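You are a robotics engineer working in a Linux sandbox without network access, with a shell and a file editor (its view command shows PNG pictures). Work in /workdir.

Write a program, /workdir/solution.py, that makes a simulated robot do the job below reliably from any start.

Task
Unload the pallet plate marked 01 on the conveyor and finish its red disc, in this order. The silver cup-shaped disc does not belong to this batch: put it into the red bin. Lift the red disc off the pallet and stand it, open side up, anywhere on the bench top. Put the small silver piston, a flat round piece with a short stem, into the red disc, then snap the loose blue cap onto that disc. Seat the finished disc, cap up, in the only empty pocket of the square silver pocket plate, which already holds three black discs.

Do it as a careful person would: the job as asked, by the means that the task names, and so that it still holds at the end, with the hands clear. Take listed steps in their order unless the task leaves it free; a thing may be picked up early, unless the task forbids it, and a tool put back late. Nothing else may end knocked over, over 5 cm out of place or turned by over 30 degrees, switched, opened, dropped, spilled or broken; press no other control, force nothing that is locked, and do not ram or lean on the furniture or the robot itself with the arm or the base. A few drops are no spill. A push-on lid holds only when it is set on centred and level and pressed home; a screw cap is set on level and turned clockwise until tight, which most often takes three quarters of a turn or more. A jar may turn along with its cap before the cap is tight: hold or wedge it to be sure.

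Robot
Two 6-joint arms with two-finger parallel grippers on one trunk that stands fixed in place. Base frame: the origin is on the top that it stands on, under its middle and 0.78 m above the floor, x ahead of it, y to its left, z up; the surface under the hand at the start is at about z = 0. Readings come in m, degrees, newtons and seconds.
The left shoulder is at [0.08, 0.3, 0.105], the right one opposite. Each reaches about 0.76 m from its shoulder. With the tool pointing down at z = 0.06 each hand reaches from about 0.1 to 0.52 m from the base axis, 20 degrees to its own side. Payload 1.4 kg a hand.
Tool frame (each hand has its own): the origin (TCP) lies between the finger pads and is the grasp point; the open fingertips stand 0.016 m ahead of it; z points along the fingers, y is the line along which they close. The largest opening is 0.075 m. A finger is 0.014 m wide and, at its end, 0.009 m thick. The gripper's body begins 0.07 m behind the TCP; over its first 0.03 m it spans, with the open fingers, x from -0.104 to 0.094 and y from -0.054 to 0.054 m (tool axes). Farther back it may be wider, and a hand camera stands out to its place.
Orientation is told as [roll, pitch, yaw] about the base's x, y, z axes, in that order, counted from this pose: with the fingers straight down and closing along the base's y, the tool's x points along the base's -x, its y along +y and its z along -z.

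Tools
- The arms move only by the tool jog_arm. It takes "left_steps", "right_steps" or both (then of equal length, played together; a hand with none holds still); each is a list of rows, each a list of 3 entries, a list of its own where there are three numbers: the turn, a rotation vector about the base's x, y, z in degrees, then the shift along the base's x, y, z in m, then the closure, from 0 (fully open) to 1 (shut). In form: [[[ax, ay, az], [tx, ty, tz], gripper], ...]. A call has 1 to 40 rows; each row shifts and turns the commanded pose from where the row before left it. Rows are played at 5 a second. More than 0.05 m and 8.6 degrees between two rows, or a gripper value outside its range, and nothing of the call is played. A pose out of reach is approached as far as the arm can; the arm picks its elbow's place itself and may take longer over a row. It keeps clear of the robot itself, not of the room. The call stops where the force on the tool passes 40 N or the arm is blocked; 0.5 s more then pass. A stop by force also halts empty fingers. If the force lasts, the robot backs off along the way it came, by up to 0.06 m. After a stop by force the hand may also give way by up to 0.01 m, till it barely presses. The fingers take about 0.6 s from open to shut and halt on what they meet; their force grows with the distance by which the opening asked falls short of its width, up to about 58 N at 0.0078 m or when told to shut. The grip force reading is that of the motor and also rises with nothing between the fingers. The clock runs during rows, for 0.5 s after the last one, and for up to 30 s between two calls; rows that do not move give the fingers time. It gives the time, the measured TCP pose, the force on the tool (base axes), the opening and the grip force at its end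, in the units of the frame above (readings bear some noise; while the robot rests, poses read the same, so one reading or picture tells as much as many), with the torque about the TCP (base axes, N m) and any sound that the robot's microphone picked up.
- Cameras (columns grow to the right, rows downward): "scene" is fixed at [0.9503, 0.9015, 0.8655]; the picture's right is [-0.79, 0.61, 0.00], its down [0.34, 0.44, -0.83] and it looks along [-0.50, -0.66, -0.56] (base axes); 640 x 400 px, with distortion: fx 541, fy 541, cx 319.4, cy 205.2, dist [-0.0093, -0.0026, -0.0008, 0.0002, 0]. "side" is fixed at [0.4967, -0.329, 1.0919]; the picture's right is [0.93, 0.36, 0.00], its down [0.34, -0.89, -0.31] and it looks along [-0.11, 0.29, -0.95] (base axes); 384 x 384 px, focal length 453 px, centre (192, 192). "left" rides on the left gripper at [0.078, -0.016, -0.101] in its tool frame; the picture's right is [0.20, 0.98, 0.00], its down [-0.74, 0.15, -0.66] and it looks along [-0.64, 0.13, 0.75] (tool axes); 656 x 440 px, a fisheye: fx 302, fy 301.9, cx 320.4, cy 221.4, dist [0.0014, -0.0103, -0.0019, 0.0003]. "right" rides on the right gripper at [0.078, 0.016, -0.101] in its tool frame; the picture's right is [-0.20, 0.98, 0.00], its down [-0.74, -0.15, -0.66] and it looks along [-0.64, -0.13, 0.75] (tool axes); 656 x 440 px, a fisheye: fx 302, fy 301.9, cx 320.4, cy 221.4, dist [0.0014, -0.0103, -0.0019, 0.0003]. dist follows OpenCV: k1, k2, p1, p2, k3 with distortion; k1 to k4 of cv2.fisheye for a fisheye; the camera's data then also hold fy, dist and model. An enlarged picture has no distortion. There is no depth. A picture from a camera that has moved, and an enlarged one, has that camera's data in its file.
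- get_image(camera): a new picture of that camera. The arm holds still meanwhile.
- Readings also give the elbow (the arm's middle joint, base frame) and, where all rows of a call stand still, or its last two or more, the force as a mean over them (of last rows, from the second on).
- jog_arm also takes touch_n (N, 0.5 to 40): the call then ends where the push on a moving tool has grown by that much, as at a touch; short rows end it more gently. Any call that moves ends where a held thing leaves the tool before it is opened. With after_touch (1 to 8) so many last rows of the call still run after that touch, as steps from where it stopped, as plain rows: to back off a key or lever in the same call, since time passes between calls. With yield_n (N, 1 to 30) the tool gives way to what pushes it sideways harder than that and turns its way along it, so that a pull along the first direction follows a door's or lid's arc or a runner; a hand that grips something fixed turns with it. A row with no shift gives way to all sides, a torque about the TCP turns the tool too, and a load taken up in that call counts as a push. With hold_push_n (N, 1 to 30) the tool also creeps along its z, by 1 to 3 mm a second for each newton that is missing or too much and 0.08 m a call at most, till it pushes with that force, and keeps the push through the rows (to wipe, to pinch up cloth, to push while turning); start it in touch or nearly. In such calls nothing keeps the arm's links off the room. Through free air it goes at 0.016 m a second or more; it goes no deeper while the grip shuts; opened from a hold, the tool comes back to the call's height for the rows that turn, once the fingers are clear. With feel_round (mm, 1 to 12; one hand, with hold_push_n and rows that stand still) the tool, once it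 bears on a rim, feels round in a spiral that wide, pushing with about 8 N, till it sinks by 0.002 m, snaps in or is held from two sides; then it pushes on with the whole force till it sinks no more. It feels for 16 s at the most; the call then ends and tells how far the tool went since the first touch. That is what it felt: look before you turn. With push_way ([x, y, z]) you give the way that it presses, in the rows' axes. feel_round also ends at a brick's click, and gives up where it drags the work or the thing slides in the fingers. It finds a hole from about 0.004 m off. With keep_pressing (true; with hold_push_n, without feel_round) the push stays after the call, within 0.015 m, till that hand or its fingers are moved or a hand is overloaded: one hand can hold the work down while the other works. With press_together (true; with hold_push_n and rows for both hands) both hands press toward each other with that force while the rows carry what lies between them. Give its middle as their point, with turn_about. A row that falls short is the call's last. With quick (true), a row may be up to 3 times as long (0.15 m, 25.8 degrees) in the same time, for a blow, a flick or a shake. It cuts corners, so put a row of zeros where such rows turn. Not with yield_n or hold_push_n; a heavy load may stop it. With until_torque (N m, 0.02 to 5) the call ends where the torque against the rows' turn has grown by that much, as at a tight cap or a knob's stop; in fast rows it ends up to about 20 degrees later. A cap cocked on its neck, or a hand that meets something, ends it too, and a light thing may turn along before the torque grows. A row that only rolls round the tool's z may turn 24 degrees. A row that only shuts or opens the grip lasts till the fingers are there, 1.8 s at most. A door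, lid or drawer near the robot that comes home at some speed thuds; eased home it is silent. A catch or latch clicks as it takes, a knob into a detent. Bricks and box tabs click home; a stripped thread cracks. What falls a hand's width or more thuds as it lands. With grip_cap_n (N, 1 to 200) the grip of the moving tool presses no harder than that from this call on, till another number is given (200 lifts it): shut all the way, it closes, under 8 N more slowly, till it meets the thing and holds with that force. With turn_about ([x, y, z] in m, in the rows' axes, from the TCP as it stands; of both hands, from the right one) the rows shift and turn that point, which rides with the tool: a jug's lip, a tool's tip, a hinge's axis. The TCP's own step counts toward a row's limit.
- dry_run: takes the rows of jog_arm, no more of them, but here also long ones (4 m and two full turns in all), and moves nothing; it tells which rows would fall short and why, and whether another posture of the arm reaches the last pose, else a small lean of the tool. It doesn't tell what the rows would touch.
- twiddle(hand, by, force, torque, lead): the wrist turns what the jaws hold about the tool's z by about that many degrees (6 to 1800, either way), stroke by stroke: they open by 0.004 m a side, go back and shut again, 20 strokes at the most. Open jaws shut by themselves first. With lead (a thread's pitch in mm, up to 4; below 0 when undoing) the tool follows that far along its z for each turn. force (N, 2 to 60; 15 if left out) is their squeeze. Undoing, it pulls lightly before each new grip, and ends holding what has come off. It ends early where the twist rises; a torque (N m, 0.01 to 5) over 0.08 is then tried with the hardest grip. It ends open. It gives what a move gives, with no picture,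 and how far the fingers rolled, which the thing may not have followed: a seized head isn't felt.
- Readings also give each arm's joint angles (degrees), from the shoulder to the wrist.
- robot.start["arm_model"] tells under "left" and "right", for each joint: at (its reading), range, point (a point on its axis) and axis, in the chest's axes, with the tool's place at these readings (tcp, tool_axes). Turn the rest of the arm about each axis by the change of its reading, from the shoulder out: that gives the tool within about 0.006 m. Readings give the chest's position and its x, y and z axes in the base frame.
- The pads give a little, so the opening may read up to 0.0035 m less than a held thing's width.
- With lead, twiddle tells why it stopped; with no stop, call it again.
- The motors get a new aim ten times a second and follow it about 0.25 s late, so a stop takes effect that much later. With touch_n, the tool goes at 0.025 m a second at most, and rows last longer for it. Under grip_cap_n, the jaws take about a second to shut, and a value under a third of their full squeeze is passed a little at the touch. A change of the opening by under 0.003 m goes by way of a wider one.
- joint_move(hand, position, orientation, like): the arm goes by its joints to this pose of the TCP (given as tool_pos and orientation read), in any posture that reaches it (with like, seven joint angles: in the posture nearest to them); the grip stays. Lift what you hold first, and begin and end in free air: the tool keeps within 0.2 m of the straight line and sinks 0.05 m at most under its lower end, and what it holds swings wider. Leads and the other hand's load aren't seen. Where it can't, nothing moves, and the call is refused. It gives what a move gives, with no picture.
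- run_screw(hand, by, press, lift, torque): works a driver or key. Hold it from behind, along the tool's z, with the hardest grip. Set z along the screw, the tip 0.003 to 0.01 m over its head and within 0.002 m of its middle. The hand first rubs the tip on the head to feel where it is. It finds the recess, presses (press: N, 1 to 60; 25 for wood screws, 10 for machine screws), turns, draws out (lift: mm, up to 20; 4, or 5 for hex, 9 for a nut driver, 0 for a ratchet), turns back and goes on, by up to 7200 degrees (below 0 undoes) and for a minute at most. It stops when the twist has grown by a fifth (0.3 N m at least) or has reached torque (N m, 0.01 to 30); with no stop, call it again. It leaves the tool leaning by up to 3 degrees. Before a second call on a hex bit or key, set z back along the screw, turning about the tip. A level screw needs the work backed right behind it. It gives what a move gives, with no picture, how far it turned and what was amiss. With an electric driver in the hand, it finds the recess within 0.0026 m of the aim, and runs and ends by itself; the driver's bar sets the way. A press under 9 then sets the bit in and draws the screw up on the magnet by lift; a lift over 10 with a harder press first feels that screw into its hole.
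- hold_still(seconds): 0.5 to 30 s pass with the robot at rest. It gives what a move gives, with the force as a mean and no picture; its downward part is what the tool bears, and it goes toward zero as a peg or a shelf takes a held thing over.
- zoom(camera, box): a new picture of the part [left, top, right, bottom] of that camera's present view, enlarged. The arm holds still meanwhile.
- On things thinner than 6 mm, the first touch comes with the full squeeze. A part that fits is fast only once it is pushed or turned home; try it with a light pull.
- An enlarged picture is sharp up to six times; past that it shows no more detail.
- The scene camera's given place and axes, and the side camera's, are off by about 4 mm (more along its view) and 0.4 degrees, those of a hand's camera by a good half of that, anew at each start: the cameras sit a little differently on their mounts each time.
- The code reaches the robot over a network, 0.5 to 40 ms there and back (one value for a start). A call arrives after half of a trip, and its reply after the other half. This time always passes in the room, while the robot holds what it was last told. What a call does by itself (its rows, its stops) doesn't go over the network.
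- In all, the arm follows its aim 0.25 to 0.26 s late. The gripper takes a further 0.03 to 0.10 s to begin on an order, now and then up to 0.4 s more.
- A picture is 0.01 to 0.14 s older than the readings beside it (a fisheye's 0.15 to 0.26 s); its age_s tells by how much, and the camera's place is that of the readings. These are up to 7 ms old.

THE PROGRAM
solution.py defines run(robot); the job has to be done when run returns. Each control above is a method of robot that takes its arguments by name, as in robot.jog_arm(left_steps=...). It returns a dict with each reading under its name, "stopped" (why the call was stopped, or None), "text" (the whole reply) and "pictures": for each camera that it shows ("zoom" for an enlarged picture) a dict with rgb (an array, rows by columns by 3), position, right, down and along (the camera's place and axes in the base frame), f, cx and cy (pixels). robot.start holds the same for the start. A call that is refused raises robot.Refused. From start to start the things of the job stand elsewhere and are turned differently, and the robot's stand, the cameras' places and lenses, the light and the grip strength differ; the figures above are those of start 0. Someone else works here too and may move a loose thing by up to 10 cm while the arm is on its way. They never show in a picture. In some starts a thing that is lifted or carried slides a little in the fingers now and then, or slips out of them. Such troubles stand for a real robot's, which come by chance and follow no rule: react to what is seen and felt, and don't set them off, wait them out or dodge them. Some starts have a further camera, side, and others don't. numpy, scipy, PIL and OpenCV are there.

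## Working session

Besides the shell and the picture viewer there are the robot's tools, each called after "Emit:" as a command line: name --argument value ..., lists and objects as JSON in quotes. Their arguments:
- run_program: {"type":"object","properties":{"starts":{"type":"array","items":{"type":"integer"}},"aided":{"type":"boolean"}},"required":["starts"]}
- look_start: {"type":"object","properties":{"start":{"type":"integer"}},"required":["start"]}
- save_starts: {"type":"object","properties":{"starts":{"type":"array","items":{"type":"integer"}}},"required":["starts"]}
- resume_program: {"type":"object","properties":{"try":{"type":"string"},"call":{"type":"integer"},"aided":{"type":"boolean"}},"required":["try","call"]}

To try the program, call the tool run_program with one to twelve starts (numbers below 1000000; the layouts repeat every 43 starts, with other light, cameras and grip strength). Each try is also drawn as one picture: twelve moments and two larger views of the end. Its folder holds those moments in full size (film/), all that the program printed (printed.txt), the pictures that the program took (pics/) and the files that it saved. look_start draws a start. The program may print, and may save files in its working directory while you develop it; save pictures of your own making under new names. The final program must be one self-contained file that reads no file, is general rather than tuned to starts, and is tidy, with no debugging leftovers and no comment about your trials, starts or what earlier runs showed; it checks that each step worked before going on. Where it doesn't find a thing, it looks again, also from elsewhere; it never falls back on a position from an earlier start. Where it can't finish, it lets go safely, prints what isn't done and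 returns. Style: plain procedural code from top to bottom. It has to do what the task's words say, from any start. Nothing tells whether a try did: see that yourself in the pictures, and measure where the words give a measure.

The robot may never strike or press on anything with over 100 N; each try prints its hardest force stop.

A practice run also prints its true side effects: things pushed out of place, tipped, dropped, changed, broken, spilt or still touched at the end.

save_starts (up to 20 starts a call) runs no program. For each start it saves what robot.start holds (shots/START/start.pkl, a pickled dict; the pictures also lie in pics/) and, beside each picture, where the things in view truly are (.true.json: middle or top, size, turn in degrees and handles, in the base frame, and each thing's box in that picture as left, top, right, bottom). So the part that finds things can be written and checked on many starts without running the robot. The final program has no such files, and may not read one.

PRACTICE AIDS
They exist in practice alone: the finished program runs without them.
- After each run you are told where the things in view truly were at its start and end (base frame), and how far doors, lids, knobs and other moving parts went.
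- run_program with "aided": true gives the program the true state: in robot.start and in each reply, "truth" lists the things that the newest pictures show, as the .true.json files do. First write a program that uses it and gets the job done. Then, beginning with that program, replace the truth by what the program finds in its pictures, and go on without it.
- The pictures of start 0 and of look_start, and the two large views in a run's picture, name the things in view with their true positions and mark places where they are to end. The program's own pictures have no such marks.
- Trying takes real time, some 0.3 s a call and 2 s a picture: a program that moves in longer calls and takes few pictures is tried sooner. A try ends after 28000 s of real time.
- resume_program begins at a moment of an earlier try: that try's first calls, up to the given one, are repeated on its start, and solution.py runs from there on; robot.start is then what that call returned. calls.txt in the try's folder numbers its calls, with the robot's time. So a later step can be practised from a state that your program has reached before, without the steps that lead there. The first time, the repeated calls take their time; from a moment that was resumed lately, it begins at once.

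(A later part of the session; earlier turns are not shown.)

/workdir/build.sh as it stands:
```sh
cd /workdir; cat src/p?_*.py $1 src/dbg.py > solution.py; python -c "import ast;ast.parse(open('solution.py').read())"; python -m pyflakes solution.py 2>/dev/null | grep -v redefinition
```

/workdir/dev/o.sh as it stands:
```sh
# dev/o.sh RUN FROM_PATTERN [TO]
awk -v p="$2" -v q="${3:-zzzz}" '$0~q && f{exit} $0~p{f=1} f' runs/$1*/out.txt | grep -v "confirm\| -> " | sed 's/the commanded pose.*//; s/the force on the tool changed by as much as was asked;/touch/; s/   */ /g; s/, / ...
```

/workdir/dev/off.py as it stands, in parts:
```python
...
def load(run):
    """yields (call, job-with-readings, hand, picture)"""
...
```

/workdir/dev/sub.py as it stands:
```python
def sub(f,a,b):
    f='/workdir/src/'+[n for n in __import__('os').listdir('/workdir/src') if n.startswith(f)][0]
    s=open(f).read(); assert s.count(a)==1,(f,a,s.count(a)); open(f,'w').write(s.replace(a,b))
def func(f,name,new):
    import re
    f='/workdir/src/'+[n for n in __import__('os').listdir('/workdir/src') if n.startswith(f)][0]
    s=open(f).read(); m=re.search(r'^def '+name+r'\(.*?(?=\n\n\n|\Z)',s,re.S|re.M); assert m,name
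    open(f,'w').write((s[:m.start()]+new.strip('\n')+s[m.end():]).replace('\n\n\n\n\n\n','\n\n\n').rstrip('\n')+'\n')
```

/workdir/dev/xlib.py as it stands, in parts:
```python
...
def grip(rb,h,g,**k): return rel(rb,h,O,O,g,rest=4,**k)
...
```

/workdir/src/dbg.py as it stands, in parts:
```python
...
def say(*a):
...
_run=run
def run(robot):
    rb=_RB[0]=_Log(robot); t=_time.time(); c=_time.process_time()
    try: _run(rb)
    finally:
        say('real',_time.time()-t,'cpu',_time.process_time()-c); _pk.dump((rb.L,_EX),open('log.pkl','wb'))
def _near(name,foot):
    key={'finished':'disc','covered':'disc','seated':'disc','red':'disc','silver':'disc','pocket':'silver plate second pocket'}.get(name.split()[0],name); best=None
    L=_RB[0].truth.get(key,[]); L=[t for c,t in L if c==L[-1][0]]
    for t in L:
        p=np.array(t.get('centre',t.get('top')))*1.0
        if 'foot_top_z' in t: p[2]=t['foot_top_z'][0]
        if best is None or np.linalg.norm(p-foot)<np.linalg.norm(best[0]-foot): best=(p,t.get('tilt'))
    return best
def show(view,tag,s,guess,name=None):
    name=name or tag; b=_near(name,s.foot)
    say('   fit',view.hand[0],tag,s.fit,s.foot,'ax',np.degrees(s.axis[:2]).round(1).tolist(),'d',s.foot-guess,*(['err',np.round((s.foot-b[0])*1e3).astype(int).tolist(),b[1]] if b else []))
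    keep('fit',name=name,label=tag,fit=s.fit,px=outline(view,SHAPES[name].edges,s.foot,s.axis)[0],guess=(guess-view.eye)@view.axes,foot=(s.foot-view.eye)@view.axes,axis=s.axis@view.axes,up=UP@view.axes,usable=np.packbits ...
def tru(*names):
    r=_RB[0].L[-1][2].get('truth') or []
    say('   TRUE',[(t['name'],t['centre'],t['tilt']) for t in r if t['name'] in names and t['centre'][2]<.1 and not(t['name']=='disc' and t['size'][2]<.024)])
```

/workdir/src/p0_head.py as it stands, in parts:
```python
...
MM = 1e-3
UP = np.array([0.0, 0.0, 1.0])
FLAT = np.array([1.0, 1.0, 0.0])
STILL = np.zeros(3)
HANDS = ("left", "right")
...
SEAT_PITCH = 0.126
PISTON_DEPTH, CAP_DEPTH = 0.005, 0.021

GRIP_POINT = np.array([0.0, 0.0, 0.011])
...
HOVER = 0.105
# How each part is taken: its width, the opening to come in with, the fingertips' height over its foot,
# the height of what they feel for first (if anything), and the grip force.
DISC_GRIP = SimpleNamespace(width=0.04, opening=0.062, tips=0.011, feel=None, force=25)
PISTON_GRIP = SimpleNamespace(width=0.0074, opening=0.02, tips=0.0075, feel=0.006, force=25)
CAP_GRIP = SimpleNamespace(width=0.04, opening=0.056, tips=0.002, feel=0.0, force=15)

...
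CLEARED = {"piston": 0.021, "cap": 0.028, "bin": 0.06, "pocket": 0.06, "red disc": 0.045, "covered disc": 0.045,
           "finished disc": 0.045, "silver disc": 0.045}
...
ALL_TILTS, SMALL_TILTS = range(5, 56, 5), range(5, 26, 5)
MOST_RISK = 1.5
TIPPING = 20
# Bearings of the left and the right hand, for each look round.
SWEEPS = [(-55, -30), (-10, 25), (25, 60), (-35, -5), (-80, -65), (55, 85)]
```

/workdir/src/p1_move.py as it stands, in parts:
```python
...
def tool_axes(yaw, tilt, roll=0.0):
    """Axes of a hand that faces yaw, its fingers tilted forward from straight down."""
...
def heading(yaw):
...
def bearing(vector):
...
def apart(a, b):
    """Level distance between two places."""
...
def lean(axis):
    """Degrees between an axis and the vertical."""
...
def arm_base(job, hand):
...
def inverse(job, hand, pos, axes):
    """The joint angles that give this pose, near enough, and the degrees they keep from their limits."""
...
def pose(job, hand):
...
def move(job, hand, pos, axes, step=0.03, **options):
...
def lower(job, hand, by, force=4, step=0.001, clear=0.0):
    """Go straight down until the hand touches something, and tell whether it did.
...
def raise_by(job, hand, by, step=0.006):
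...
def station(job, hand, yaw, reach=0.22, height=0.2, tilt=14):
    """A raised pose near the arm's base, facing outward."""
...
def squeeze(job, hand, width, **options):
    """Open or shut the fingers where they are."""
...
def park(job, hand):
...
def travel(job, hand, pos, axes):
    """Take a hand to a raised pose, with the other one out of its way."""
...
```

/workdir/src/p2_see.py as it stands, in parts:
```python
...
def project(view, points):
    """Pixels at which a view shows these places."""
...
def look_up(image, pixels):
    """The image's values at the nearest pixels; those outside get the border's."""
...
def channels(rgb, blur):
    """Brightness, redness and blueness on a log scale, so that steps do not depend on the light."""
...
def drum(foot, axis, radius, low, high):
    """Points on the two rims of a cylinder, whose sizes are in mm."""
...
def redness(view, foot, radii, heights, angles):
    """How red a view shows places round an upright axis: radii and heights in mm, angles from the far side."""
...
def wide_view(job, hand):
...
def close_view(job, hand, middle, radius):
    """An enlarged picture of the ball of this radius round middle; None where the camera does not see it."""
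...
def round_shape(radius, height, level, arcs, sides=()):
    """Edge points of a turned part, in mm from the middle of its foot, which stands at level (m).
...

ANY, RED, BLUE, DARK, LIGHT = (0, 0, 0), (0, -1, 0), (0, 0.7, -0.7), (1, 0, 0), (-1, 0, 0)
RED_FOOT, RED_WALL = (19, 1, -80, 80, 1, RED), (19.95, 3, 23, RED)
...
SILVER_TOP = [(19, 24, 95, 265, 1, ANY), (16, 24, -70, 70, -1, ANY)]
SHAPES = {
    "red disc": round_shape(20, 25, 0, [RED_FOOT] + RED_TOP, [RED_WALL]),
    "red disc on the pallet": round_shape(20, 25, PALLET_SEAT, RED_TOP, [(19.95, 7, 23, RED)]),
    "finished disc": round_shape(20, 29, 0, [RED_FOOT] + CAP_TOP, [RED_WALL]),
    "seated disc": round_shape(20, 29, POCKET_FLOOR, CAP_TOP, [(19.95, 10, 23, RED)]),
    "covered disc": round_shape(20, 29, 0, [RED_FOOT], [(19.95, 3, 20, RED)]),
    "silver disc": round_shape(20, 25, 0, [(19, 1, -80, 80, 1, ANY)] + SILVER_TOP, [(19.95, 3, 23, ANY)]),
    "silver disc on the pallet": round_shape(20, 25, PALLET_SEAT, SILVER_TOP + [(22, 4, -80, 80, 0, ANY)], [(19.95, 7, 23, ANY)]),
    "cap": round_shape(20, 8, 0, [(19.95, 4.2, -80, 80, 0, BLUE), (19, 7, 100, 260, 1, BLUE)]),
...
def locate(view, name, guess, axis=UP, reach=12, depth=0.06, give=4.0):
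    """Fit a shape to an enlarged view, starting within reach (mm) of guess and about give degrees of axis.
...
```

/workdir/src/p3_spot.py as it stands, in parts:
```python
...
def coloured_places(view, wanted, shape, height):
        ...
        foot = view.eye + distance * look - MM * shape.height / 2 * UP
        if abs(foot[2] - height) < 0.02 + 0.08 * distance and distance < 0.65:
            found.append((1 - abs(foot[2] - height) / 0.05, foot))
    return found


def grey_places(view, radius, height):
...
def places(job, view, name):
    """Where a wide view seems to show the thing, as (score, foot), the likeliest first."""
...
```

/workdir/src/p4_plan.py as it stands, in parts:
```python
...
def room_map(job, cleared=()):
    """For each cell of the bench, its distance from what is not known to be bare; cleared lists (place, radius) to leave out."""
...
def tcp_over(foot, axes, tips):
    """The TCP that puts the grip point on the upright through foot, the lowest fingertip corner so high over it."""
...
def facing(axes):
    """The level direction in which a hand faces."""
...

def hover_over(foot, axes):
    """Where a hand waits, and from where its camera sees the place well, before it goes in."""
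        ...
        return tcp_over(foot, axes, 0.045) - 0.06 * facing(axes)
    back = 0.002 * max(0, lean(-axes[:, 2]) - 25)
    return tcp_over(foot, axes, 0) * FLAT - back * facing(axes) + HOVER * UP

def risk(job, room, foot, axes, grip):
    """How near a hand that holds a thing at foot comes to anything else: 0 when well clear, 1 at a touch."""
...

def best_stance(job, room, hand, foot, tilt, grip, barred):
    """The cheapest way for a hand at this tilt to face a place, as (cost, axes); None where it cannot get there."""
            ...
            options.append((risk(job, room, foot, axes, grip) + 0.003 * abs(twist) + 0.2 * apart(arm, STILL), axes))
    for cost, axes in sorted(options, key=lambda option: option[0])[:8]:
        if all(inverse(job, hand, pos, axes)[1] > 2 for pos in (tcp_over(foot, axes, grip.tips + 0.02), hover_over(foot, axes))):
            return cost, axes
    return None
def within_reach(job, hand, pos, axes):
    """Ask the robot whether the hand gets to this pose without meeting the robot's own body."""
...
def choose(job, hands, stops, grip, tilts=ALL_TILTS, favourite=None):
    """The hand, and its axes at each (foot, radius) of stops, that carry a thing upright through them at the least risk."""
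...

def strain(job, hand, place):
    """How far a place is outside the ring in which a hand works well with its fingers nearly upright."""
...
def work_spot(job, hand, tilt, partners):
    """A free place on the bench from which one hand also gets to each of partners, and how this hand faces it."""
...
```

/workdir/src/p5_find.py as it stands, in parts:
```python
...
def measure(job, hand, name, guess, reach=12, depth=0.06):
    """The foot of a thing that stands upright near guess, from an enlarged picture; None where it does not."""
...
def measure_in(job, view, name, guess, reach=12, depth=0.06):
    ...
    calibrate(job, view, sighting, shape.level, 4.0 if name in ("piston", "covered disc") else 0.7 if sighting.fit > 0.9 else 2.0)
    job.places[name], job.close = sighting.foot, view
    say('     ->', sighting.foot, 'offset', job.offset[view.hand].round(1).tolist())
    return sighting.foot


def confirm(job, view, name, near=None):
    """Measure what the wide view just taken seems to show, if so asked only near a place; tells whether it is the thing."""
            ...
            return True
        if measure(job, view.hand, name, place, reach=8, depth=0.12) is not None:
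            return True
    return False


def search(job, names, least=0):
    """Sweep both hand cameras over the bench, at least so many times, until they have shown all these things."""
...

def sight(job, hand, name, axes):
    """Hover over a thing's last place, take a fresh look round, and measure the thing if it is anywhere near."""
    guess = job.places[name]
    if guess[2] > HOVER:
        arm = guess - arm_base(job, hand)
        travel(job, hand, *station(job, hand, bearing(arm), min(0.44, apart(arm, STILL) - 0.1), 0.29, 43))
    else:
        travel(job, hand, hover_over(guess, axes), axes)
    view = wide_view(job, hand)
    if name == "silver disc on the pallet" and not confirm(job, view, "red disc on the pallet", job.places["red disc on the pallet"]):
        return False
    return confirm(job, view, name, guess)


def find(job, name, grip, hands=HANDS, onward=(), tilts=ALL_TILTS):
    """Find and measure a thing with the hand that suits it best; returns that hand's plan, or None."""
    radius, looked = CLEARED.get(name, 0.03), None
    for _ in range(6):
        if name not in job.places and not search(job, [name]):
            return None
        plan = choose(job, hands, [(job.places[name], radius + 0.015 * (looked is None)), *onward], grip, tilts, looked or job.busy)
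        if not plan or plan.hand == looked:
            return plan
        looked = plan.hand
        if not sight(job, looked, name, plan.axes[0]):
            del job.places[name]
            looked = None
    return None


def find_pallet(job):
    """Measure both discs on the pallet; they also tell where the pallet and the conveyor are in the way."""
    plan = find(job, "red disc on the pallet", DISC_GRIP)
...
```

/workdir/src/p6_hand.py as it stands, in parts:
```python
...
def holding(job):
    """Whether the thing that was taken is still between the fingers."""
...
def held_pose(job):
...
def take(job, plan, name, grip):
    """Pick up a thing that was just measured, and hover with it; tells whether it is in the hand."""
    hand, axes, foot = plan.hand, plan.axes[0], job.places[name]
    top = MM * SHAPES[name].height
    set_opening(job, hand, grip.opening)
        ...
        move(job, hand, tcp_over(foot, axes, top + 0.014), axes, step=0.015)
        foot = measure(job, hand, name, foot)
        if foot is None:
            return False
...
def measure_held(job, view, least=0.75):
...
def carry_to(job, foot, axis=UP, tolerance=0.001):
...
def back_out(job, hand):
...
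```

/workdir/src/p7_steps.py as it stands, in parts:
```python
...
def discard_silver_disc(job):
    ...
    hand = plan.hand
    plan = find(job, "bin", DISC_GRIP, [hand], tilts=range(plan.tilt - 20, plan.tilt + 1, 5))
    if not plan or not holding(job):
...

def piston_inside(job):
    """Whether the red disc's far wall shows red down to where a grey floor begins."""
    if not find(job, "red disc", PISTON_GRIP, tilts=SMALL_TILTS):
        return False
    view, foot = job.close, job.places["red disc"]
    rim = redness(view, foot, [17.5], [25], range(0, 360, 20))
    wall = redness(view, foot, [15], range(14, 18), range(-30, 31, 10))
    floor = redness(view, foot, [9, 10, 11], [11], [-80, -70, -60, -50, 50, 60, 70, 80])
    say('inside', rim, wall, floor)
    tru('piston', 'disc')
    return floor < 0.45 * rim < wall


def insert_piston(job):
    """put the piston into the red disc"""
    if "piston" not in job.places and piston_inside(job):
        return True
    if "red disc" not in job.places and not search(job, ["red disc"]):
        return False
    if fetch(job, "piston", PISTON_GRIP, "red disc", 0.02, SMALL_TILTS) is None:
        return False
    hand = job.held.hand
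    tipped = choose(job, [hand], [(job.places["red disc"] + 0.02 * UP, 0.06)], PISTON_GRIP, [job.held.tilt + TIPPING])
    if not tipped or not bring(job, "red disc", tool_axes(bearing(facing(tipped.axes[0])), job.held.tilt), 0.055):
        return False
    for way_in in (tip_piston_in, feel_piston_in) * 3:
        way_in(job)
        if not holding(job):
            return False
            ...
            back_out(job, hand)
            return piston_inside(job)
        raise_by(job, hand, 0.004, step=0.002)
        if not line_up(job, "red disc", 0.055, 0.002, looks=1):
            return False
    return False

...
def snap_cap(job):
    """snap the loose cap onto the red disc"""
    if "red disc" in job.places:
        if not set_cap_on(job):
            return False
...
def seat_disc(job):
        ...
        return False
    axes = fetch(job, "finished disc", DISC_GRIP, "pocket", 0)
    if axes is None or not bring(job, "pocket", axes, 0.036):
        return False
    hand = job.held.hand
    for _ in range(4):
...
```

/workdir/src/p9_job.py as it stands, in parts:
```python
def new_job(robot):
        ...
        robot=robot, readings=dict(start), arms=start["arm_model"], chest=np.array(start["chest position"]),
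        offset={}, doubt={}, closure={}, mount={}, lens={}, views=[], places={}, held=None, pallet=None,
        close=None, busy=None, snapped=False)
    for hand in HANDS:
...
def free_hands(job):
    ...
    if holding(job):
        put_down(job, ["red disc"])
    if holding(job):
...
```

```bash
cd /workdir; sh dev/o.sh 018_start28 discard insert_p | grep -i "grip\|held\|set down\|#"; python - <<'E'
import pickle
for run,h,rng in(('017_start28','left',range(85,90)),('018_start28','left',range(52,60)),('020_start28','left',range(53,58)),('020_start3','right',range(33,39))):
    L,EX=pickle.load(open(f'/workdir/runs/{run}/log.pkl','rb')); print(run)
    for n in rng:
        name,k,r=L[n]
        if name=='jog_arm' and h+'_steps' in k: print(n,r['time_s'],len(k[h+'_steps']),r[h+'_tool_pos'],r[h+'_orientation'],r[h+'_gripper_width'],r[h+'_finger_force'],[(t['centre'],t['tilt']) for t in r.get('truth',[]) if t['name']=='disc' and t['size'][2]>.024 and (t['centre'][1]>0)==(h=='left')])
E
python dev/ov.py 020_start28 59,60,64,73 4 0.5; cp tmp/a.png tmp/b.png; python dev/ov.py 020_start3 3,5,14,38,39 4 0.5; python dev/cat.py tmp/a.png 1 1 tmp/b.png tmp/a.png
```

```text
29 gripped silver disc on the pallet 0.039 [14.1,0.0,24.7]
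52 gripped red disc on the pallet 0.038 [13.2,0.0,23.9]
58 fit l held red disc 0.907 [222.8,-21.3,83.1] ax [0.9,-0.9] d [1.1,-0.2,2.9] err [7,1,3] 0
60 # stopped in row 13 (left hand): touch 
60 set down [234.3,-50.9,3.1]
017_start28
85 167.2 5 [0.5603, 0.1164, 0.1754] [-1.0, -38.9, -17.8] 0.0383 20.8 [([0.565, 0.112, 0.161], 0)]
86 168.6 4 [0.5611, 0.1166, 0.1916] [-1.0, -39.2, -17.7] 0.0383 20.1 [([0.566, 0.112, 0.177], 0)]
87 170.3 6 [0.5035, 0.1376, 0.2065] [-0.9, -38.1, -17.8] 0.0383 20.5 [([0.508, 0.134, 0.192], 1)]
88 173.9 20 [0.2784, 0.1327, 0.1732] [-0.9, -39.0, -35.4] 0.0147 0.1 [([0.332, 0.185, 0.013], 0)]
89 176.0 8 [0.1964, -0.0115, 0.103] [-0.9, -38.4, -64.4] 0.0002 20.9 [([0.332, 0.185, 0.013], 0)]
018_start28
52 90.3 5 [0.5615, 0.1167, 0.1726] [-1.1, -38.5, -18.1] 0.0383 26.4 [([0.565, 0.112, 0.163], 0)]
53 91.6 4 [0.5617, 0.1172, 0.1885] [-1.1, -38.6, -18.1] 0.0383 26.8 [([0.565, 0.113, 0.18], 1)]
54 93.3 6 [0.5035, 0.1385, 0.2055] [-1.0, -38.1, -18.2] 0.0383 26.0 [([0.507, 0.134, 0.196], 0)]
55 98.6 20 [0.2004, -0.0158, 0.1028] [-0.3, -38.7, -64.2] 0.0383 25.9 []
57 100.0 2 [0.2173, -0.012, 0.1035] [-0.7, -38.8, -61.9] 0.0383 25.9 []
59 102.6 9 [0.228, -0.0396, 0.0324] [-0.7, -39.7, -62.1] 0.0383 26.5 []
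020_start28
53 80.5 5 [0.5607, 0.1165, 0.1743] [-0.8, -38.9, -18.3] 0.0384 26.6 [([0.565, 0.112, 0.162], 0)]
54 81.8 4 [0.5613, 0.1173, 0.1898] [-0.8, -39.0, -18.2] 0.0384 26.6 [([0.565, 0.112, 0.178], 0)]
55 83.5 6 [0.5041, 0.1382, 0.2071] [-0.8, -38.4, -18.4] 0.0384 26.5 [([0.508, 0.134, 0.195], 0)]
56 86.9 20 [0.3072, 0.1776, 0.1178] [-0.8, -38.7, -25.1] 0.0136 0.1 [([0.367, 0.185, 0.02], 90)]
57 89.4 10 [0.2014, -0.0206, 0.1019] [-1.0, -38.8, -64.5] 0.0 41.4 [([0.367, 0.185, 0.02], 90)]
020_start3
33 33.8 5 [0.5607, -0.1636, 0.1824] [1.9, -37.0, 12.8] 0.0382 22.2 [([0.564, -0.165, 0.163], 0), ([0.564, -0.039, 0.161], 0)]
34 35.2 4 [0.5601, -0.1627, 0.1979] [1.8, -37.1, 12.9] 0.0382 22.0 [([0.563, -0.165, 0.178], 0), ([0.564, -0.039, 0.161], 0)]
35 37.0 6 [0.5005, -0.1817, 0.2138] [1.8, -36.1, 12.7] 0.0382 22.4 [([0.503, -0.182, 0.192], 0), ([0.564, -0.039, 0.161], 0)]
37 41.8 22 [0.5138, -0.3414, 0.1167] [1.6, -28.2, -7.6] 0.0092 0.1 [([0.349, -0.322, 0.013], 0), ([0.564, -0.039, 0.161], 0)]
38 43.1 4 [0.6062, -0.3519, 0.1179] [1.6, -28.8, -7.8] 0.0001 38.9 [([0.349, -0.322, 0.013], 0), ([0.564, -0.039, 0.161], 0)]
4
4
```

View /workdir/tmp/a.png

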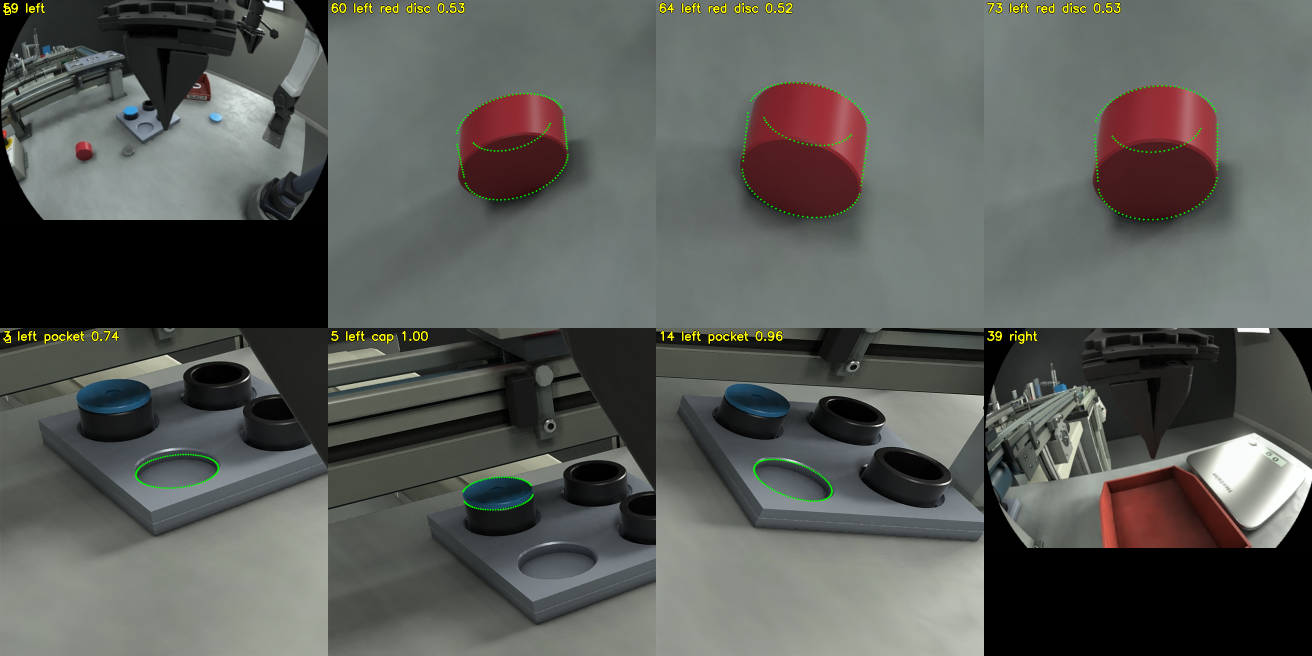

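```bash
cd /workdir; python - <<'E'
exec(open('/workdir/dev/sub.py').read())
sub('p2','''    "silver disc": round_shape(20, 25, 0, [(19, 1, -80, 80, 1, ANY)] + SILVER_TOP, [(19.95, 3, 23, ANY)]),
''','''    "silver disc": plain_cylinder(25),
    "tipped silver disc": plain_cylinder(25),
    "tipped red disc": plain_cylinder(25),
    "tipped finished disc": plain_cylinder(29),
''')
sub('p2','''ANY, RED, BLUE''','''def plain_cylinder(height):
    return round_shape(20, height, 0, [(19, 1, -80, 80, 1, ANY), (19, height - 1, 100, 260, 1, ANY), (19.6, height - 0.4, -70, 70, 0, ANY)],
                       [(19.95, 3, height - 2, ANY)])


ANY, RED, BLUE''')
sub('p3','''        if abs(foot[2] - height) < 0.02 + 0.08 * distance and distance < 0.65:
            found.append((1 - abs(foot[2] - height) / 0.05, foot))
''','''        if abs(foot[2] - height) < 0.02 + 0.08 * distance and distance < 0.65:
            found.append((1 - abs(foot[2] - height) / 0.05, foot))
        elif height == 0 and 0.7 < (view.eye[2] - foot[2]) / view.eye[2] < 1.45 and view.eye[2] < -0.55 * look[2]:
            found.append((0.0, (view.eye - look * (view.eye[2] - MM * shape.height / 2) / look[2]) * FLAT))
''')
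sub('p5','''def confirm(''','''def measure_tipped(job, hand, name, guess):
    """The place under the middle of a disc that lies on its side or its open end; its axis goes into job.tipped."""
    shape = SHAPES["tipped " + name]
    view = close_view(job, hand, guess + 0.017 * UP, 0.048)
    if not view:
        return None
    fits = []
    for axis in [UP] + [heading(bearing(view.eye - guess) + turn) for turn in range(-75, 76, 30)]:
        fit = locate(view, "tipped " + name, guess + 0.017 * UP - MM * shape.height / 2 * axis, axis, reach=14, depth=0.09, give=15)
        fit.middle = fit.foot + MM * shape.height / 2 * fit.axis
        if abs(lean(fit.axis) - lean(axis)) < 8 and abs(fit.middle[2] - 0.017) < 0.016:
            fits.append(fit)
    best = max(fits, key=lambda fit: fit.fit, default=None)
    if not best or best.fit < 0.65:
        return None
    show(view, "tipped " + name, best, guess, name)
    image = channels(view.rgb, 1.5)
    inner, rim, wall = (look_up(image, project(view, drum(best.foot, best.axis, radius, height, height)))
                        for radius, height in ((13, shape.height), (17.5, shape.height), (10, shape.height / 2)))
    closed = np.percentile(np.abs(inner - rim)[:, 0], 75) < 0.15 and np.median(rim[:, 1]) > 0.5 * wall[:, 1].max()
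    say('   face', np.percentile(np.abs(inner - rim)[:, 0], 75), np.median(rim[:, 1]), wall[:, 1].max(), closed, lean(best.axis))
    if lean(best.axis) < 45 and not closed:
        return None
    job.tipped[name] = -best.axis if closed else best.axis
    job.places[name] = best.middle * FLAT
    return job.places[name]


def confirm(''')
sub('p5','''        if measure(job, view.hand, name, place, reach=8, depth=0.12) is not None:
            return True
''','''        if measure(job, view.hand, name, place, reach=8, depth=0.12) is not None:
            return True
        if "tipped " + name in SHAPES and not job.held and measure_tipped(job, view.hand, name, place) is not None:
            return True
''')
sub('p5','''    job.places[name], job.close = sighting.foot, view
''','''    job.places[name], job.close = sighting.foot, view
    job.tipped.pop(name, None)
''')
sub('p9','views=[], places={},','views=[], places={}, tipped={},')
func('p5','find','''
def find(job, name, grip, hands=HANDS, onward=(), tilts=ALL_TILTS):
    """Find and measure a thing, upright, with the hand that suits it best; returns that hand's plan, or None."""
    radius, looked = CLEARED.get(name, 0.03), None
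    for _ in range(8):
        if name not in job.places and not search(job, [name]):
            return None
        if name in job.tipped:
            if not turn_over(job, name):
                return None
            looked = None
            continue
        plan = choose(job, hands, [(job.places[name], radius + 0.015 * (looked is None)), *onward], grip, tilts, looked or job.busy)
        if not plan or plan.hand == looked:
            return plan
        looked = plan.hand if sight(job, plan.hand, name, plan.axes[0]) else None
    return None
''')
func('p5','sight','''
def sight(job, hand, name, axes):
    """Hover over a thing's last place, take a fresh look round, and measure the thing; it is forgotten if it is not near."""
    guess = job.places.pop(name)
    if guess[2] > HOVER:
        arm = guess - arm_base(job, hand)
        travel(job, hand, *station(job, hand, bearing(arm), min(0.44, apart(arm, STILL) - 0.1), 0.29, 43))
    else:
        travel(job, hand, hover_over(guess, axes), axes)
    view = wide_view(job, hand)
    if name == "silver disc on the pallet":
        confirm(job, view, "red disc on the pallet", job.places["red disc on the pallet"])
    return confirm(job, view, name, guess)
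''')
sub('p4','''def strain(''','''def choose_turn(job, name):
    """How to take a tipped disc so that tilting the hand, from plan.tilt to plan.end, turns it toward upright."""
    foot, axis = job.places[name], job.tipped[name]
    lying, room, plans = abs(axis[2]) < 0.5, room_map(job, [(foot, CLEARED[name])]), []
    for hand in HANDS:
        straight = bearing(foot - arm_base(job, hand))
        for yaw in (bearing(axis), bearing(-axis)) if lying else straight + np.arange(-90, 91, 30):
            for tilt in range(-25, 46, 10):
                axes, way = tool_axes(yaw, tilt), np.sign(axis @ heading(yaw) if lying else 10 - tilt)
                end = np.clip(tilt + 90 * way, -25, 45)
                if abs(end - tilt) >= (50 if lying else 70) and reachable(job, hand, foot, axes, DISC_GRIP):
                    cost = risk(job, room, foot, axes, DISC_GRIP) + 0.3 * (1 - heading(yaw) @ heading(straight)) + 2 * strain(job, hand, foot)
                    plans.append(SimpleNamespace(hand=hand, tilt=tilt, end=end, axes=[axes], cost=cost - 0.01 * abs(end - tilt)))
    return next((plan for plan in sorted(plans, key=lambda plan: plan.cost)[:6]
                 if within_reach(job, plan.hand, tcp_over(foot, plan.axes[0], DISC_GRIP.tips), plan.axes[0])), None)


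def strain(''')
sub('p4','''        if all(inverse(job, hand, pos, axes)[1] > 2 for pos in (tcp_over(foot, axes, grip.tips + 0.02), hover_over(foot, axes))):
''','''        if reachable(job, hand, foot, axes, grip):
''')
sub('p4','''sorted(options, key=lambda option: option[0])[:8]:''','''sorted(options, key=lambda option: option[0]):''')
sub('p4','''def best_stance(''','''def reachable(job, hand, foot, axes, grip):
    return all(inverse(job, hand, pos, axes)[1] > 2 for pos in (tcp_over(foot, axes, grip.tips + 0.02), hover_over(foot, axes)))


def best_stance(''')
sub('p4','back = 0.002 * max(0, lean(-axes[:, 2]) - 25)','back = 0.002 * max(0, tilt_of(axes) - 25)')
sub('p4','''def hover_over(''','''def tilt_of(axes):
    return np.degrees(np.arcsin(axes[:, 2] @ facing(axes)))


def hover_over(''')
sub('p6','top = MM * SHAPES[name].height','top = 0.04 if name in job.tipped else MM * SHAPES[name].height')
sub('p6','foot = measure(job, hand, name, foot)\n','foot = (measure_tipped if name in job.tipped else measure)(job, hand, name, foot)\n')
func('p6','put_down','''
def put_down(job, partners, level=True):
    """Set the held thing on a free place of the bench, handy for partners; tells whether it is seen standing there."""
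    hand, name = job.held.hand, job.held.name
    back_out(job, hand)
    for look in (True, False):
        spot, axes = work_spot(job, hand, job.held.tilt, partners)
        say('spot', spot)
        if spot is None:
            return False
        travel(job, hand, hover_over(spot, axes), axes)
        if not holding(job):
            return False
        if look:
            wide_view(job, hand)
    if level:
        measure_held(job, close_view(job, hand, held_pose(job)[0] + 0.01 * UP, 0.04))
    carry_to(job, spot + 0.012 * UP, tolerance=0.003)
    lower(job, hand, 0.026, clear=0.009)
    say('set down', held_pose(job)[0])
    release(job, 0.008)
    job.places[name] = spot
    standing = measure(job, hand, name, spot) is not None
    back_out(job, hand)
    return standing


def turn_over(job, name):
    """Give a tipped disc a turn that lets it drop onto its base or its side; tells whether there was a way to try."""
    plan = choose_turn(job, name)
    if plan and sight(job, plan.hand, name, plan.axes[0]) and name in job.tipped:
        plan = choose_turn(job, name)
        say('turn', plan and (plan.hand, plan.tilt, plan.end, bearing(facing(plan.axes[0])), plan.cost))
        if plan and take(job, plan, name, DISC_GRIP):
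            held = job.held
            middle = held.foot + 0.018 * held.axis
            held.tilt, held.axis = plan.end, UP @ tool_axes(0, plan.end)
            held.foot = middle - 0.024 * held.axis
            del job.tipped[name]
            put_down(job, ["pocket"], level=False)
    return plan is not None and not job.held
''')
func('p6','bring','''
def bring(job, seat, extra_tilt=0):
    """Carry the held thing to its seat, which may have been moved meanwhile, and hover over it."""
    held = job.held
    for _ in range(4):
        plan = seat in job.places or search(job, [seat])
        plan = plan and choose(job, [held.hand], [(job.places[seat] + held.grip.over * UP, CLEARED[seat] + 0.015)],
                               held.grip, [held.tilt + extra_tilt])
        if not plan or not holding(job):
            return False
        before = job.places[seat]
        if sight(job, held.hand, seat, tool_axes(bearing(facing(plan.axes[0])), held.tilt)) and apart(job.places[seat], before) < 0.025:
            return holding(job)
    return False
''')
func('p6','fetch','''
def fetch(job, name, grip, seat, tilts=ALL_TILTS):
    """Pick up a thing so that it can go on to seat, by way of a free place where it must; tells whether it is in the hand."""
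    for _ in range(2):
        plan = find(job, name, grip, onward=[(job.places[seat] + grip.over * UP, CLEARED[seat] + 0.015)], tilts=tilts)
        if plan and plan.cost < MOST_RISK:
            return take(job, plan, name, grip)
        plan = name in job.places and find(job, name, grip)
        if not plan or not take(job, plan, name, grip) or not put_down(job, [seat]):
            return False
    return False
''')
sub('p0','feel=None, force=25)','feel=None, force=25, over=0)')
sub('p0','feel=0.006, force=25)','feel=0.006, force=25, over=0.02)')
sub('p0','feel=0.0, force=15)','feel=0.0, force=15, over=0.021)')
sub('p0',"(if anything), and the grip force.","(if anything), the grip force, and its foot's height over the seat it goes to.")
sub('p0','PISTON_DEPTH, CAP_DEPTH = 0.005, 0.021\n','')
func('p7','piston_inside','''
def piston_inside(job):
    """Whether the last close view of the red disc shows its far wall red down to where a grey floor begins."""
    view, foot = job.close, job.places["red disc"]
    rim = redness(view, foot, [17.5], [25], range(0, 360, 20))
    wall = redness(view, foot, [15], range(14, 18), range(-30, 31, 10))
    floor = redness(view, foot, [9, 10, 11], [11], [-80, -70, -60, -50, 50, 60, 70, 80])
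    say('inside', rim, wall, floor)
    tru('piston', 'disc')
    return floor < 0.45 * rim < wall


def inspect_red_disc(job):
    return find(job, "red disc", PISTON_GRIP, tilts=SMALL_TILTS)
''')
sub('p7','''    if "piston" not in job.places and piston_inside(job):
        return True
    if "red disc" not in job.places and not search(job, ["red disc"]):
        return False
    if fetch(job, "piston", PISTON_GRIP, "red disc", 0.02, SMALL_TILTS) is None:
        return False
    hand = job.held.hand
    tipped = choose(job, [hand], [(job.places["red disc"] + 0.02 * UP, 0.06)], PISTON_GRIP, [job.held.tilt + TIPPING])
    if not tipped or not bring(job, "red disc", tool_axes(bearing(facing(tipped.axes[0])), job.held.tilt), 0.055):
        return False
    for way_in in (tip_piston_in, feel_piston_in) * 3:
        way_in(job)
''','''    if "piston" not in job.places or "red disc" not in job.places:
        if not inspect_red_disc(job):
            return False
        if piston_inside(job):
            return True
    if not fetch(job, "piston", PISTON_GRIP, "red disc", SMALL_TILTS) or not bring(job, "red disc", TIPPING):
        return False
    hand = job.held.hand
    for way_in in (tip_piston_in, tip_piston_in, feel_piston_in) * 2:
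        if not line_up(job, "red disc", 0.055, 0.002, looks=1):
            return False
        way_in(job)
''')
sub('p7','''            return piston_inside(job)
        raise_by(job, hand, 0.004, step=0.002)
        if not line_up(job, "red disc", 0.055, 0.002, looks=1):
            return False
''','''            return inspect_red_disc(job) and piston_inside(job)
        raise_by(job, hand, 0.006, step=0.002)
''')
sub('p7','''    if "red disc" not in job.places and not search(job, ["red disc"]):
        return False
    axes = fetch(job, "cap", CAP_GRIP, "red disc", CAP_DEPTH, SMALL_TILTS)
    if axes is None or not bring(job, "red disc", axes, 0.055) or not line_up(job, "red disc", 0.028, 0.0006):
        return False
''','''    if not fetch(job, "cap", CAP_GRIP, "red disc", SMALL_TILTS) or not bring(job, "red disc"):
        return False
    if not piston_inside(job):
        job.done.remove(insert_piston)
        return False
    if not line_up(job, "red disc", 0.04, 0.002, looks=1) or not line_up(job, "red disc", 0.028, 0.0006):
        return False
''')
sub('p7','''    if "red disc" in job.places:
        if not set_cap_on(job):''','''    if "covered disc" not in job.places and "red disc" not in job.places and not search(job, ["covered disc"]):
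        return False
    if "red disc" in job.places:
        if not set_cap_on(job):''')
sub('p7','''    axes = fetch(job, "finished disc", DISC_GRIP, "pocket", 0)
    if axes is None or not bring(job, "pocket", axes, 0.036):
        return False
''','''    if not fetch(job, "finished disc", DISC_GRIP, "pocket") or not bring(job, "pocket") or not line_up(job, "pocket", 0.036, 0.002, looks=1):
        return False
''')
sub('p7','tilts=range(plan.tilt - 20, plan.tilt + 1, 5))','tilts=range(plan.tilt - 20, plan.tilt + 21, 5))')
func('p9','run','''
def run(robot):
    job = new_job(robot)
    search(job, ["red disc on the pallet", "bin", "pocket", "cap", "piston"], least=2)
    steps = [discard_silver_disc, stand_red_disc, insert_piston, snap_cap, seat_disc]
    failures = []
    while len(job.done) < len(steps):
        step = next(step for step in steps if step not in job.done)
        say('=====', step.__name__)
        if step(job):
            job.done.append(step)
            continue
        free_hands(job)
        failures.append(step)
        if failures.count(step) == TRIES:
            break
    for hand in HANDS:
        park(job, hand)
    for step in steps:
        if step not in job.done:
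            print("Not done:", step.__doc__)
''')
sub('p9','close=None, ','done=[], close=None, ')
sub('p0','TIPPING = 20','TIPPING = 20\nTRIES = 3')
sub('dbg',"{'finished':'disc',","{'finished':'disc','tipped':'disc',")
sub('dbg',"name=name or tag; b=_near(name,s.foot)","name=name or tag; b=_near(name,s.foot); name=tag if tag in SHAPES else name")
E
cat > dev/x2.py <<'E'


def run(robot):
    job = new_job(robot)
    search(job, ["red disc on the pallet", "bin", "pocket"], least=2)
    find_pallet(job)
    stand_red_disc(job)
    for k in range(3):
        say('===== tip it')
        job.tipped["red disc"] = -UP
        plan = choose_turn(job, "red disc")
        say('turn', plan.hand, plan.tilt, plan.end)
        del job.tipped["red disc"]
        sight(job, plan.hand, "red disc", plan.axes[0])
        take(job, plan, "red disc", DISC_GRIP)
        hand = plan.hand
        pos, axes = pose(job, hand)
        spot, axes = work_spot(job, hand, plan.end, [])
        travel(job, hand, hover_over(spot, axes), axes)
        move(job, hand, hover_over(spot, axes) - [0.06, 0.02, 0.0][k] * UP, axes)
        job.held = None
        squeeze(job, hand, 0.075)
        say('===== recover')
        job.places["red disc"] = spot
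        back_out(job, hand)
        say('found', bool(find(job, "red disc", DISC_GRIP)))
        tru('disc')
E
sh build.sh dev/x2.py
```

```text
(no output)
```

Emit:
run_program --starts '[4,14]' --aided true

```text
start 4: the program ran to its end; ended at 140 s after 96 calls; force stops 0; side effects: none; picture: runs/021_start4/film.png
truly, at the start (base frame, m): disc middle [0.564, -0.015, 0.161], turned 0.0 degrees; rejects bin middle [0.422, -0.331, 0.025], turned -94.0 degrees; disc middle [0.564, 0.111, 0.161], turned 0.0 degrees; work bench top [0.225, 0.4, 0.0], turned 0.0 degrees; piston middle [0.257, 0.314, 0.008], turned -152.0 degrees; silver plate second pocket top [0.347, 0.086, 0.008], turned 0.0 degrees; conveyor stop button middle [0.432, 0.399, 0.06], slid to -0.0 (shut 0.0, open 0.004); emergency stop middle [0.49, 0.399, 0.081], slid to 0.0 (shut 0.0, open 0.008); conveyor start button middle [0.432, 0.438, 0.06], slid to -0.0 (shut 0.0, open 0.004); belt speed dial middle [0.441, 0.485, 0.064], turned to 0.0 degrees (shut -45.0, open 45.0); cap middle [0.413, 0.086, 0.031], turned 0.0 degrees; parts scale middle [0.588, -0.35, 0.009], turned 0.0 degrees; disc middle [0.413, 0.086, 0.019], turned 0.0 degrees; destination switch middle [0.443, 0.553, 0.064], turned to -45.0 degrees (shut -45.0, open 45.0); pocket plate middle [0.38, 0.053, 0.008], turned 0.0 degrees; cap middle [0.25, -0.107, 0.004], turned 0.0 degrees
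truly, at the end (base frame, m): disc middle [0.563, -0.015, 0.161], turned -1.0 degrees; rejects bin middle [0.422, -0.331, 0.025], turned -94.0 degrees; disc middle [0.411, -0.156, 0.013], turned -146.0 degrees; work bench top [0.225, 0.4, 0.0], turned 0.0 degrees; piston middle [0.257, 0.314, 0.008], turned -152.0 degrees; silver plate second pocket top [0.347, 0.086, 0.008], turned 0.0 degrees; cap middle [0.25, -0.107, 0.004], turned 0.0 degrees; disc middle [0.347, 0.02, 0.019], turned 0.0 degrees; disc middle [0.413, 0.02, 0.019], turned 0.0 degrees; pocket plate middle [0.38, 0.053, 0.008], turned 0.0 degrees; cap middle [0.413, 0.086, 0.031], turned 0.0 degrees; disc tray middle [0.265, 0.55, 0.008], turned 0.0 degrees; disc middle [0.413, 0.086, 0.019], turned 0.0 degrees; conveyor start button middle [0.432, 0.438, 0.06], slid to -0.0 (shut 0.0, open 0.004); conveyor stop button middle [0.432, 0.399, 0.06], slid to -0.0 (shut 0.0, open 0.004); belt speed dial middle [0.441, 0.485, 0.064], turned to 0.0 degrees (shut -45.0, open 45.0)
truly, parts that move: conveyor stop button slides from 0 (shut) to 4 (open) mm: -0 at the start, -0 to -0 on the way, -0 at the end; emergency stop slides from 0 (shut) to 8 (open) mm: 0 at the start, 0 to 0 on the way, 0 at the end; conveyor start button slides from 0 (shut) to 4 (open) mm: -0 at the start, -0 to -0 on the way, -0 at the end; belt speed dial turns from -45 (shut) to 45 (open) degrees: 0 at the start, 0 to 0 on the way, 0 at the end; destination switch turns from -45 (shut) to 45 (open) degrees: -45 at the start, -45 to -45 on the way, -45 at the end; main switch turns from 0 (shut) to 90 (open) degrees: 90 at the start, 90 to 90 on the way, 90 at the end; pallet gate slides from 0 (shut) to 24 (open) mm: 0 at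 the start, 0 to 0 on the way, 0 at the end; measure button slides from 0 (shut) to 4 (open) mm: -0 at the start, -0 to -0 on the way, -0 at the end

start 14: the program ran to its end; ended at 180 s after 110 calls; force stops 0; side effects: none; picture: runs/021_start14/film.png
truly, at the start (base frame, m): disc middle [0.514, -0.015, 0.161], turned 0.0 degrees; rejects bin middle [0.26, -0.333, 0.025], turned -112.0 degrees; disc middle [0.514, 0.111, 0.161], turned 0.0 degrees; work bench top [0.175, 0.4, 0.0], turned 0.0 degrees; piston middle [0.213, 0.172, 0.008], turned -23.0 degrees; silver plate second pocket top [0.297, -0.009, 0.008], turned 0.0 degrees; emergency stop middle [0.44, 0.399, 0.081], slid to 0.0 (shut 0.0, open 0.008); conveyor stop button middle [0.382, 0.399, 0.06], slid to -0.0 (shut 0.0, open 0.004); conveyor start button middle [0.382, 0.438, 0.06], slid to -0.0 (shut 0.0, open 0.004); parts scale middle [0.538, -0.35, 0.009], turned 0.0 degrees; belt speed dial middle [0.391, 0.485, 0.064], turned to 0.0 degrees (shut -45.0, open 45.0); parts scale tare button middle [0.59, -0.412, 0.019], slid to -0.0 (shut 0.0, open 0.002); disc middle [0.363, -0.075, 0.019], turned 0.0 degrees; cap middle [0.2, -0.202, 0.004], turned 0.0 degrees; destination switch middle [0.393, 0.553, 0.064], turned to -45.0 degrees (shut -45.0, open 45.0); main switch middle [0.446, 0.553, 0.064], turned to 90.0 degrees (shut 0.0, open 90.0)
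truly, at the end (base frame, m): disc middle [0.514, -0.015, 0.161], turned 0.0 degrees; rejects bin middle [0.26, -0.333, 0.025], turned -112.0 degrees; disc middle [0.363, 0.127, 0.013], turned -147.0 degrees; work bench top [0.175, 0.4, 0.0], turned 0.0 degrees; piston middle [0.213, 0.172, 0.008], turned -23.0 degrees; silver plate second pocket top [0.297, -0.009, 0.008], turned 0.0 degrees; cap middle [0.363, -0.009, 0.031], turned 0.0 degrees; disc middle [0.363, -0.009, 0.019], turned 0.0 degrees; pocket plate middle [0.33, -0.042, 0.008], turned 0.0 degrees; disc middle [0.297, -0.075, 0.019], turned 0.0 degrees; disc middle [0.363, -0.075, 0.019], turned 0.0 degrees; pallet plate middle [0.545, 0.048, 0.13], turned 0.0 degrees; cap middle [0.2, -0.202, 0.004], turned 0.0 degrees; conveyor stop button middle [0.382, 0.399, 0.06], slid to -0.0 (shut 0.0, open 0.004); emergency stop middle [0.44, 0.399, 0.081], slid to 0.0 (shut 0.0, open 0.008); conveyor start button middle [0.382, 0.438, 0.06], slid to -0.0 (shut 0.0, open 0.004)
truly, parts that move: emergency stop slides from 0 (shut) to 8 (open) mm: 0 at the start, 0 to 0 on the way, 0 at the end; conveyor stop button slides from 0 (shut) to 4 (open) mm: -0 at the start, -0 to -0 on the way, -0 at the end; conveyor start button slides from 0 (shut) to 4 (open) mm: -0 at the start, -0 to -0 on the way, -0 at the end; belt speed dial turns from -45 (shut) to 45 (open) degrees: 0 at the start, 0 to 0 on the way, 0 at the end; parts scale tare button slides from 0 (shut) to 2 (open) mm: -0 at the start, -0 to -0 on the way, -0 at the end; destination switch turns from -45 (shut) to 45 (open) degrees: -45 at the start, -45 to -45 on the way, -45 at the end; main switch turns from 0 (shut) to 90 (open) degrees: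 90 at the start, 90 to 90 on the way, 90 at the end; pallet gate slides from 0 (shut) to 24 (open) mm: 0 at the start, 0 to 0 on the way, 0 at the end
```

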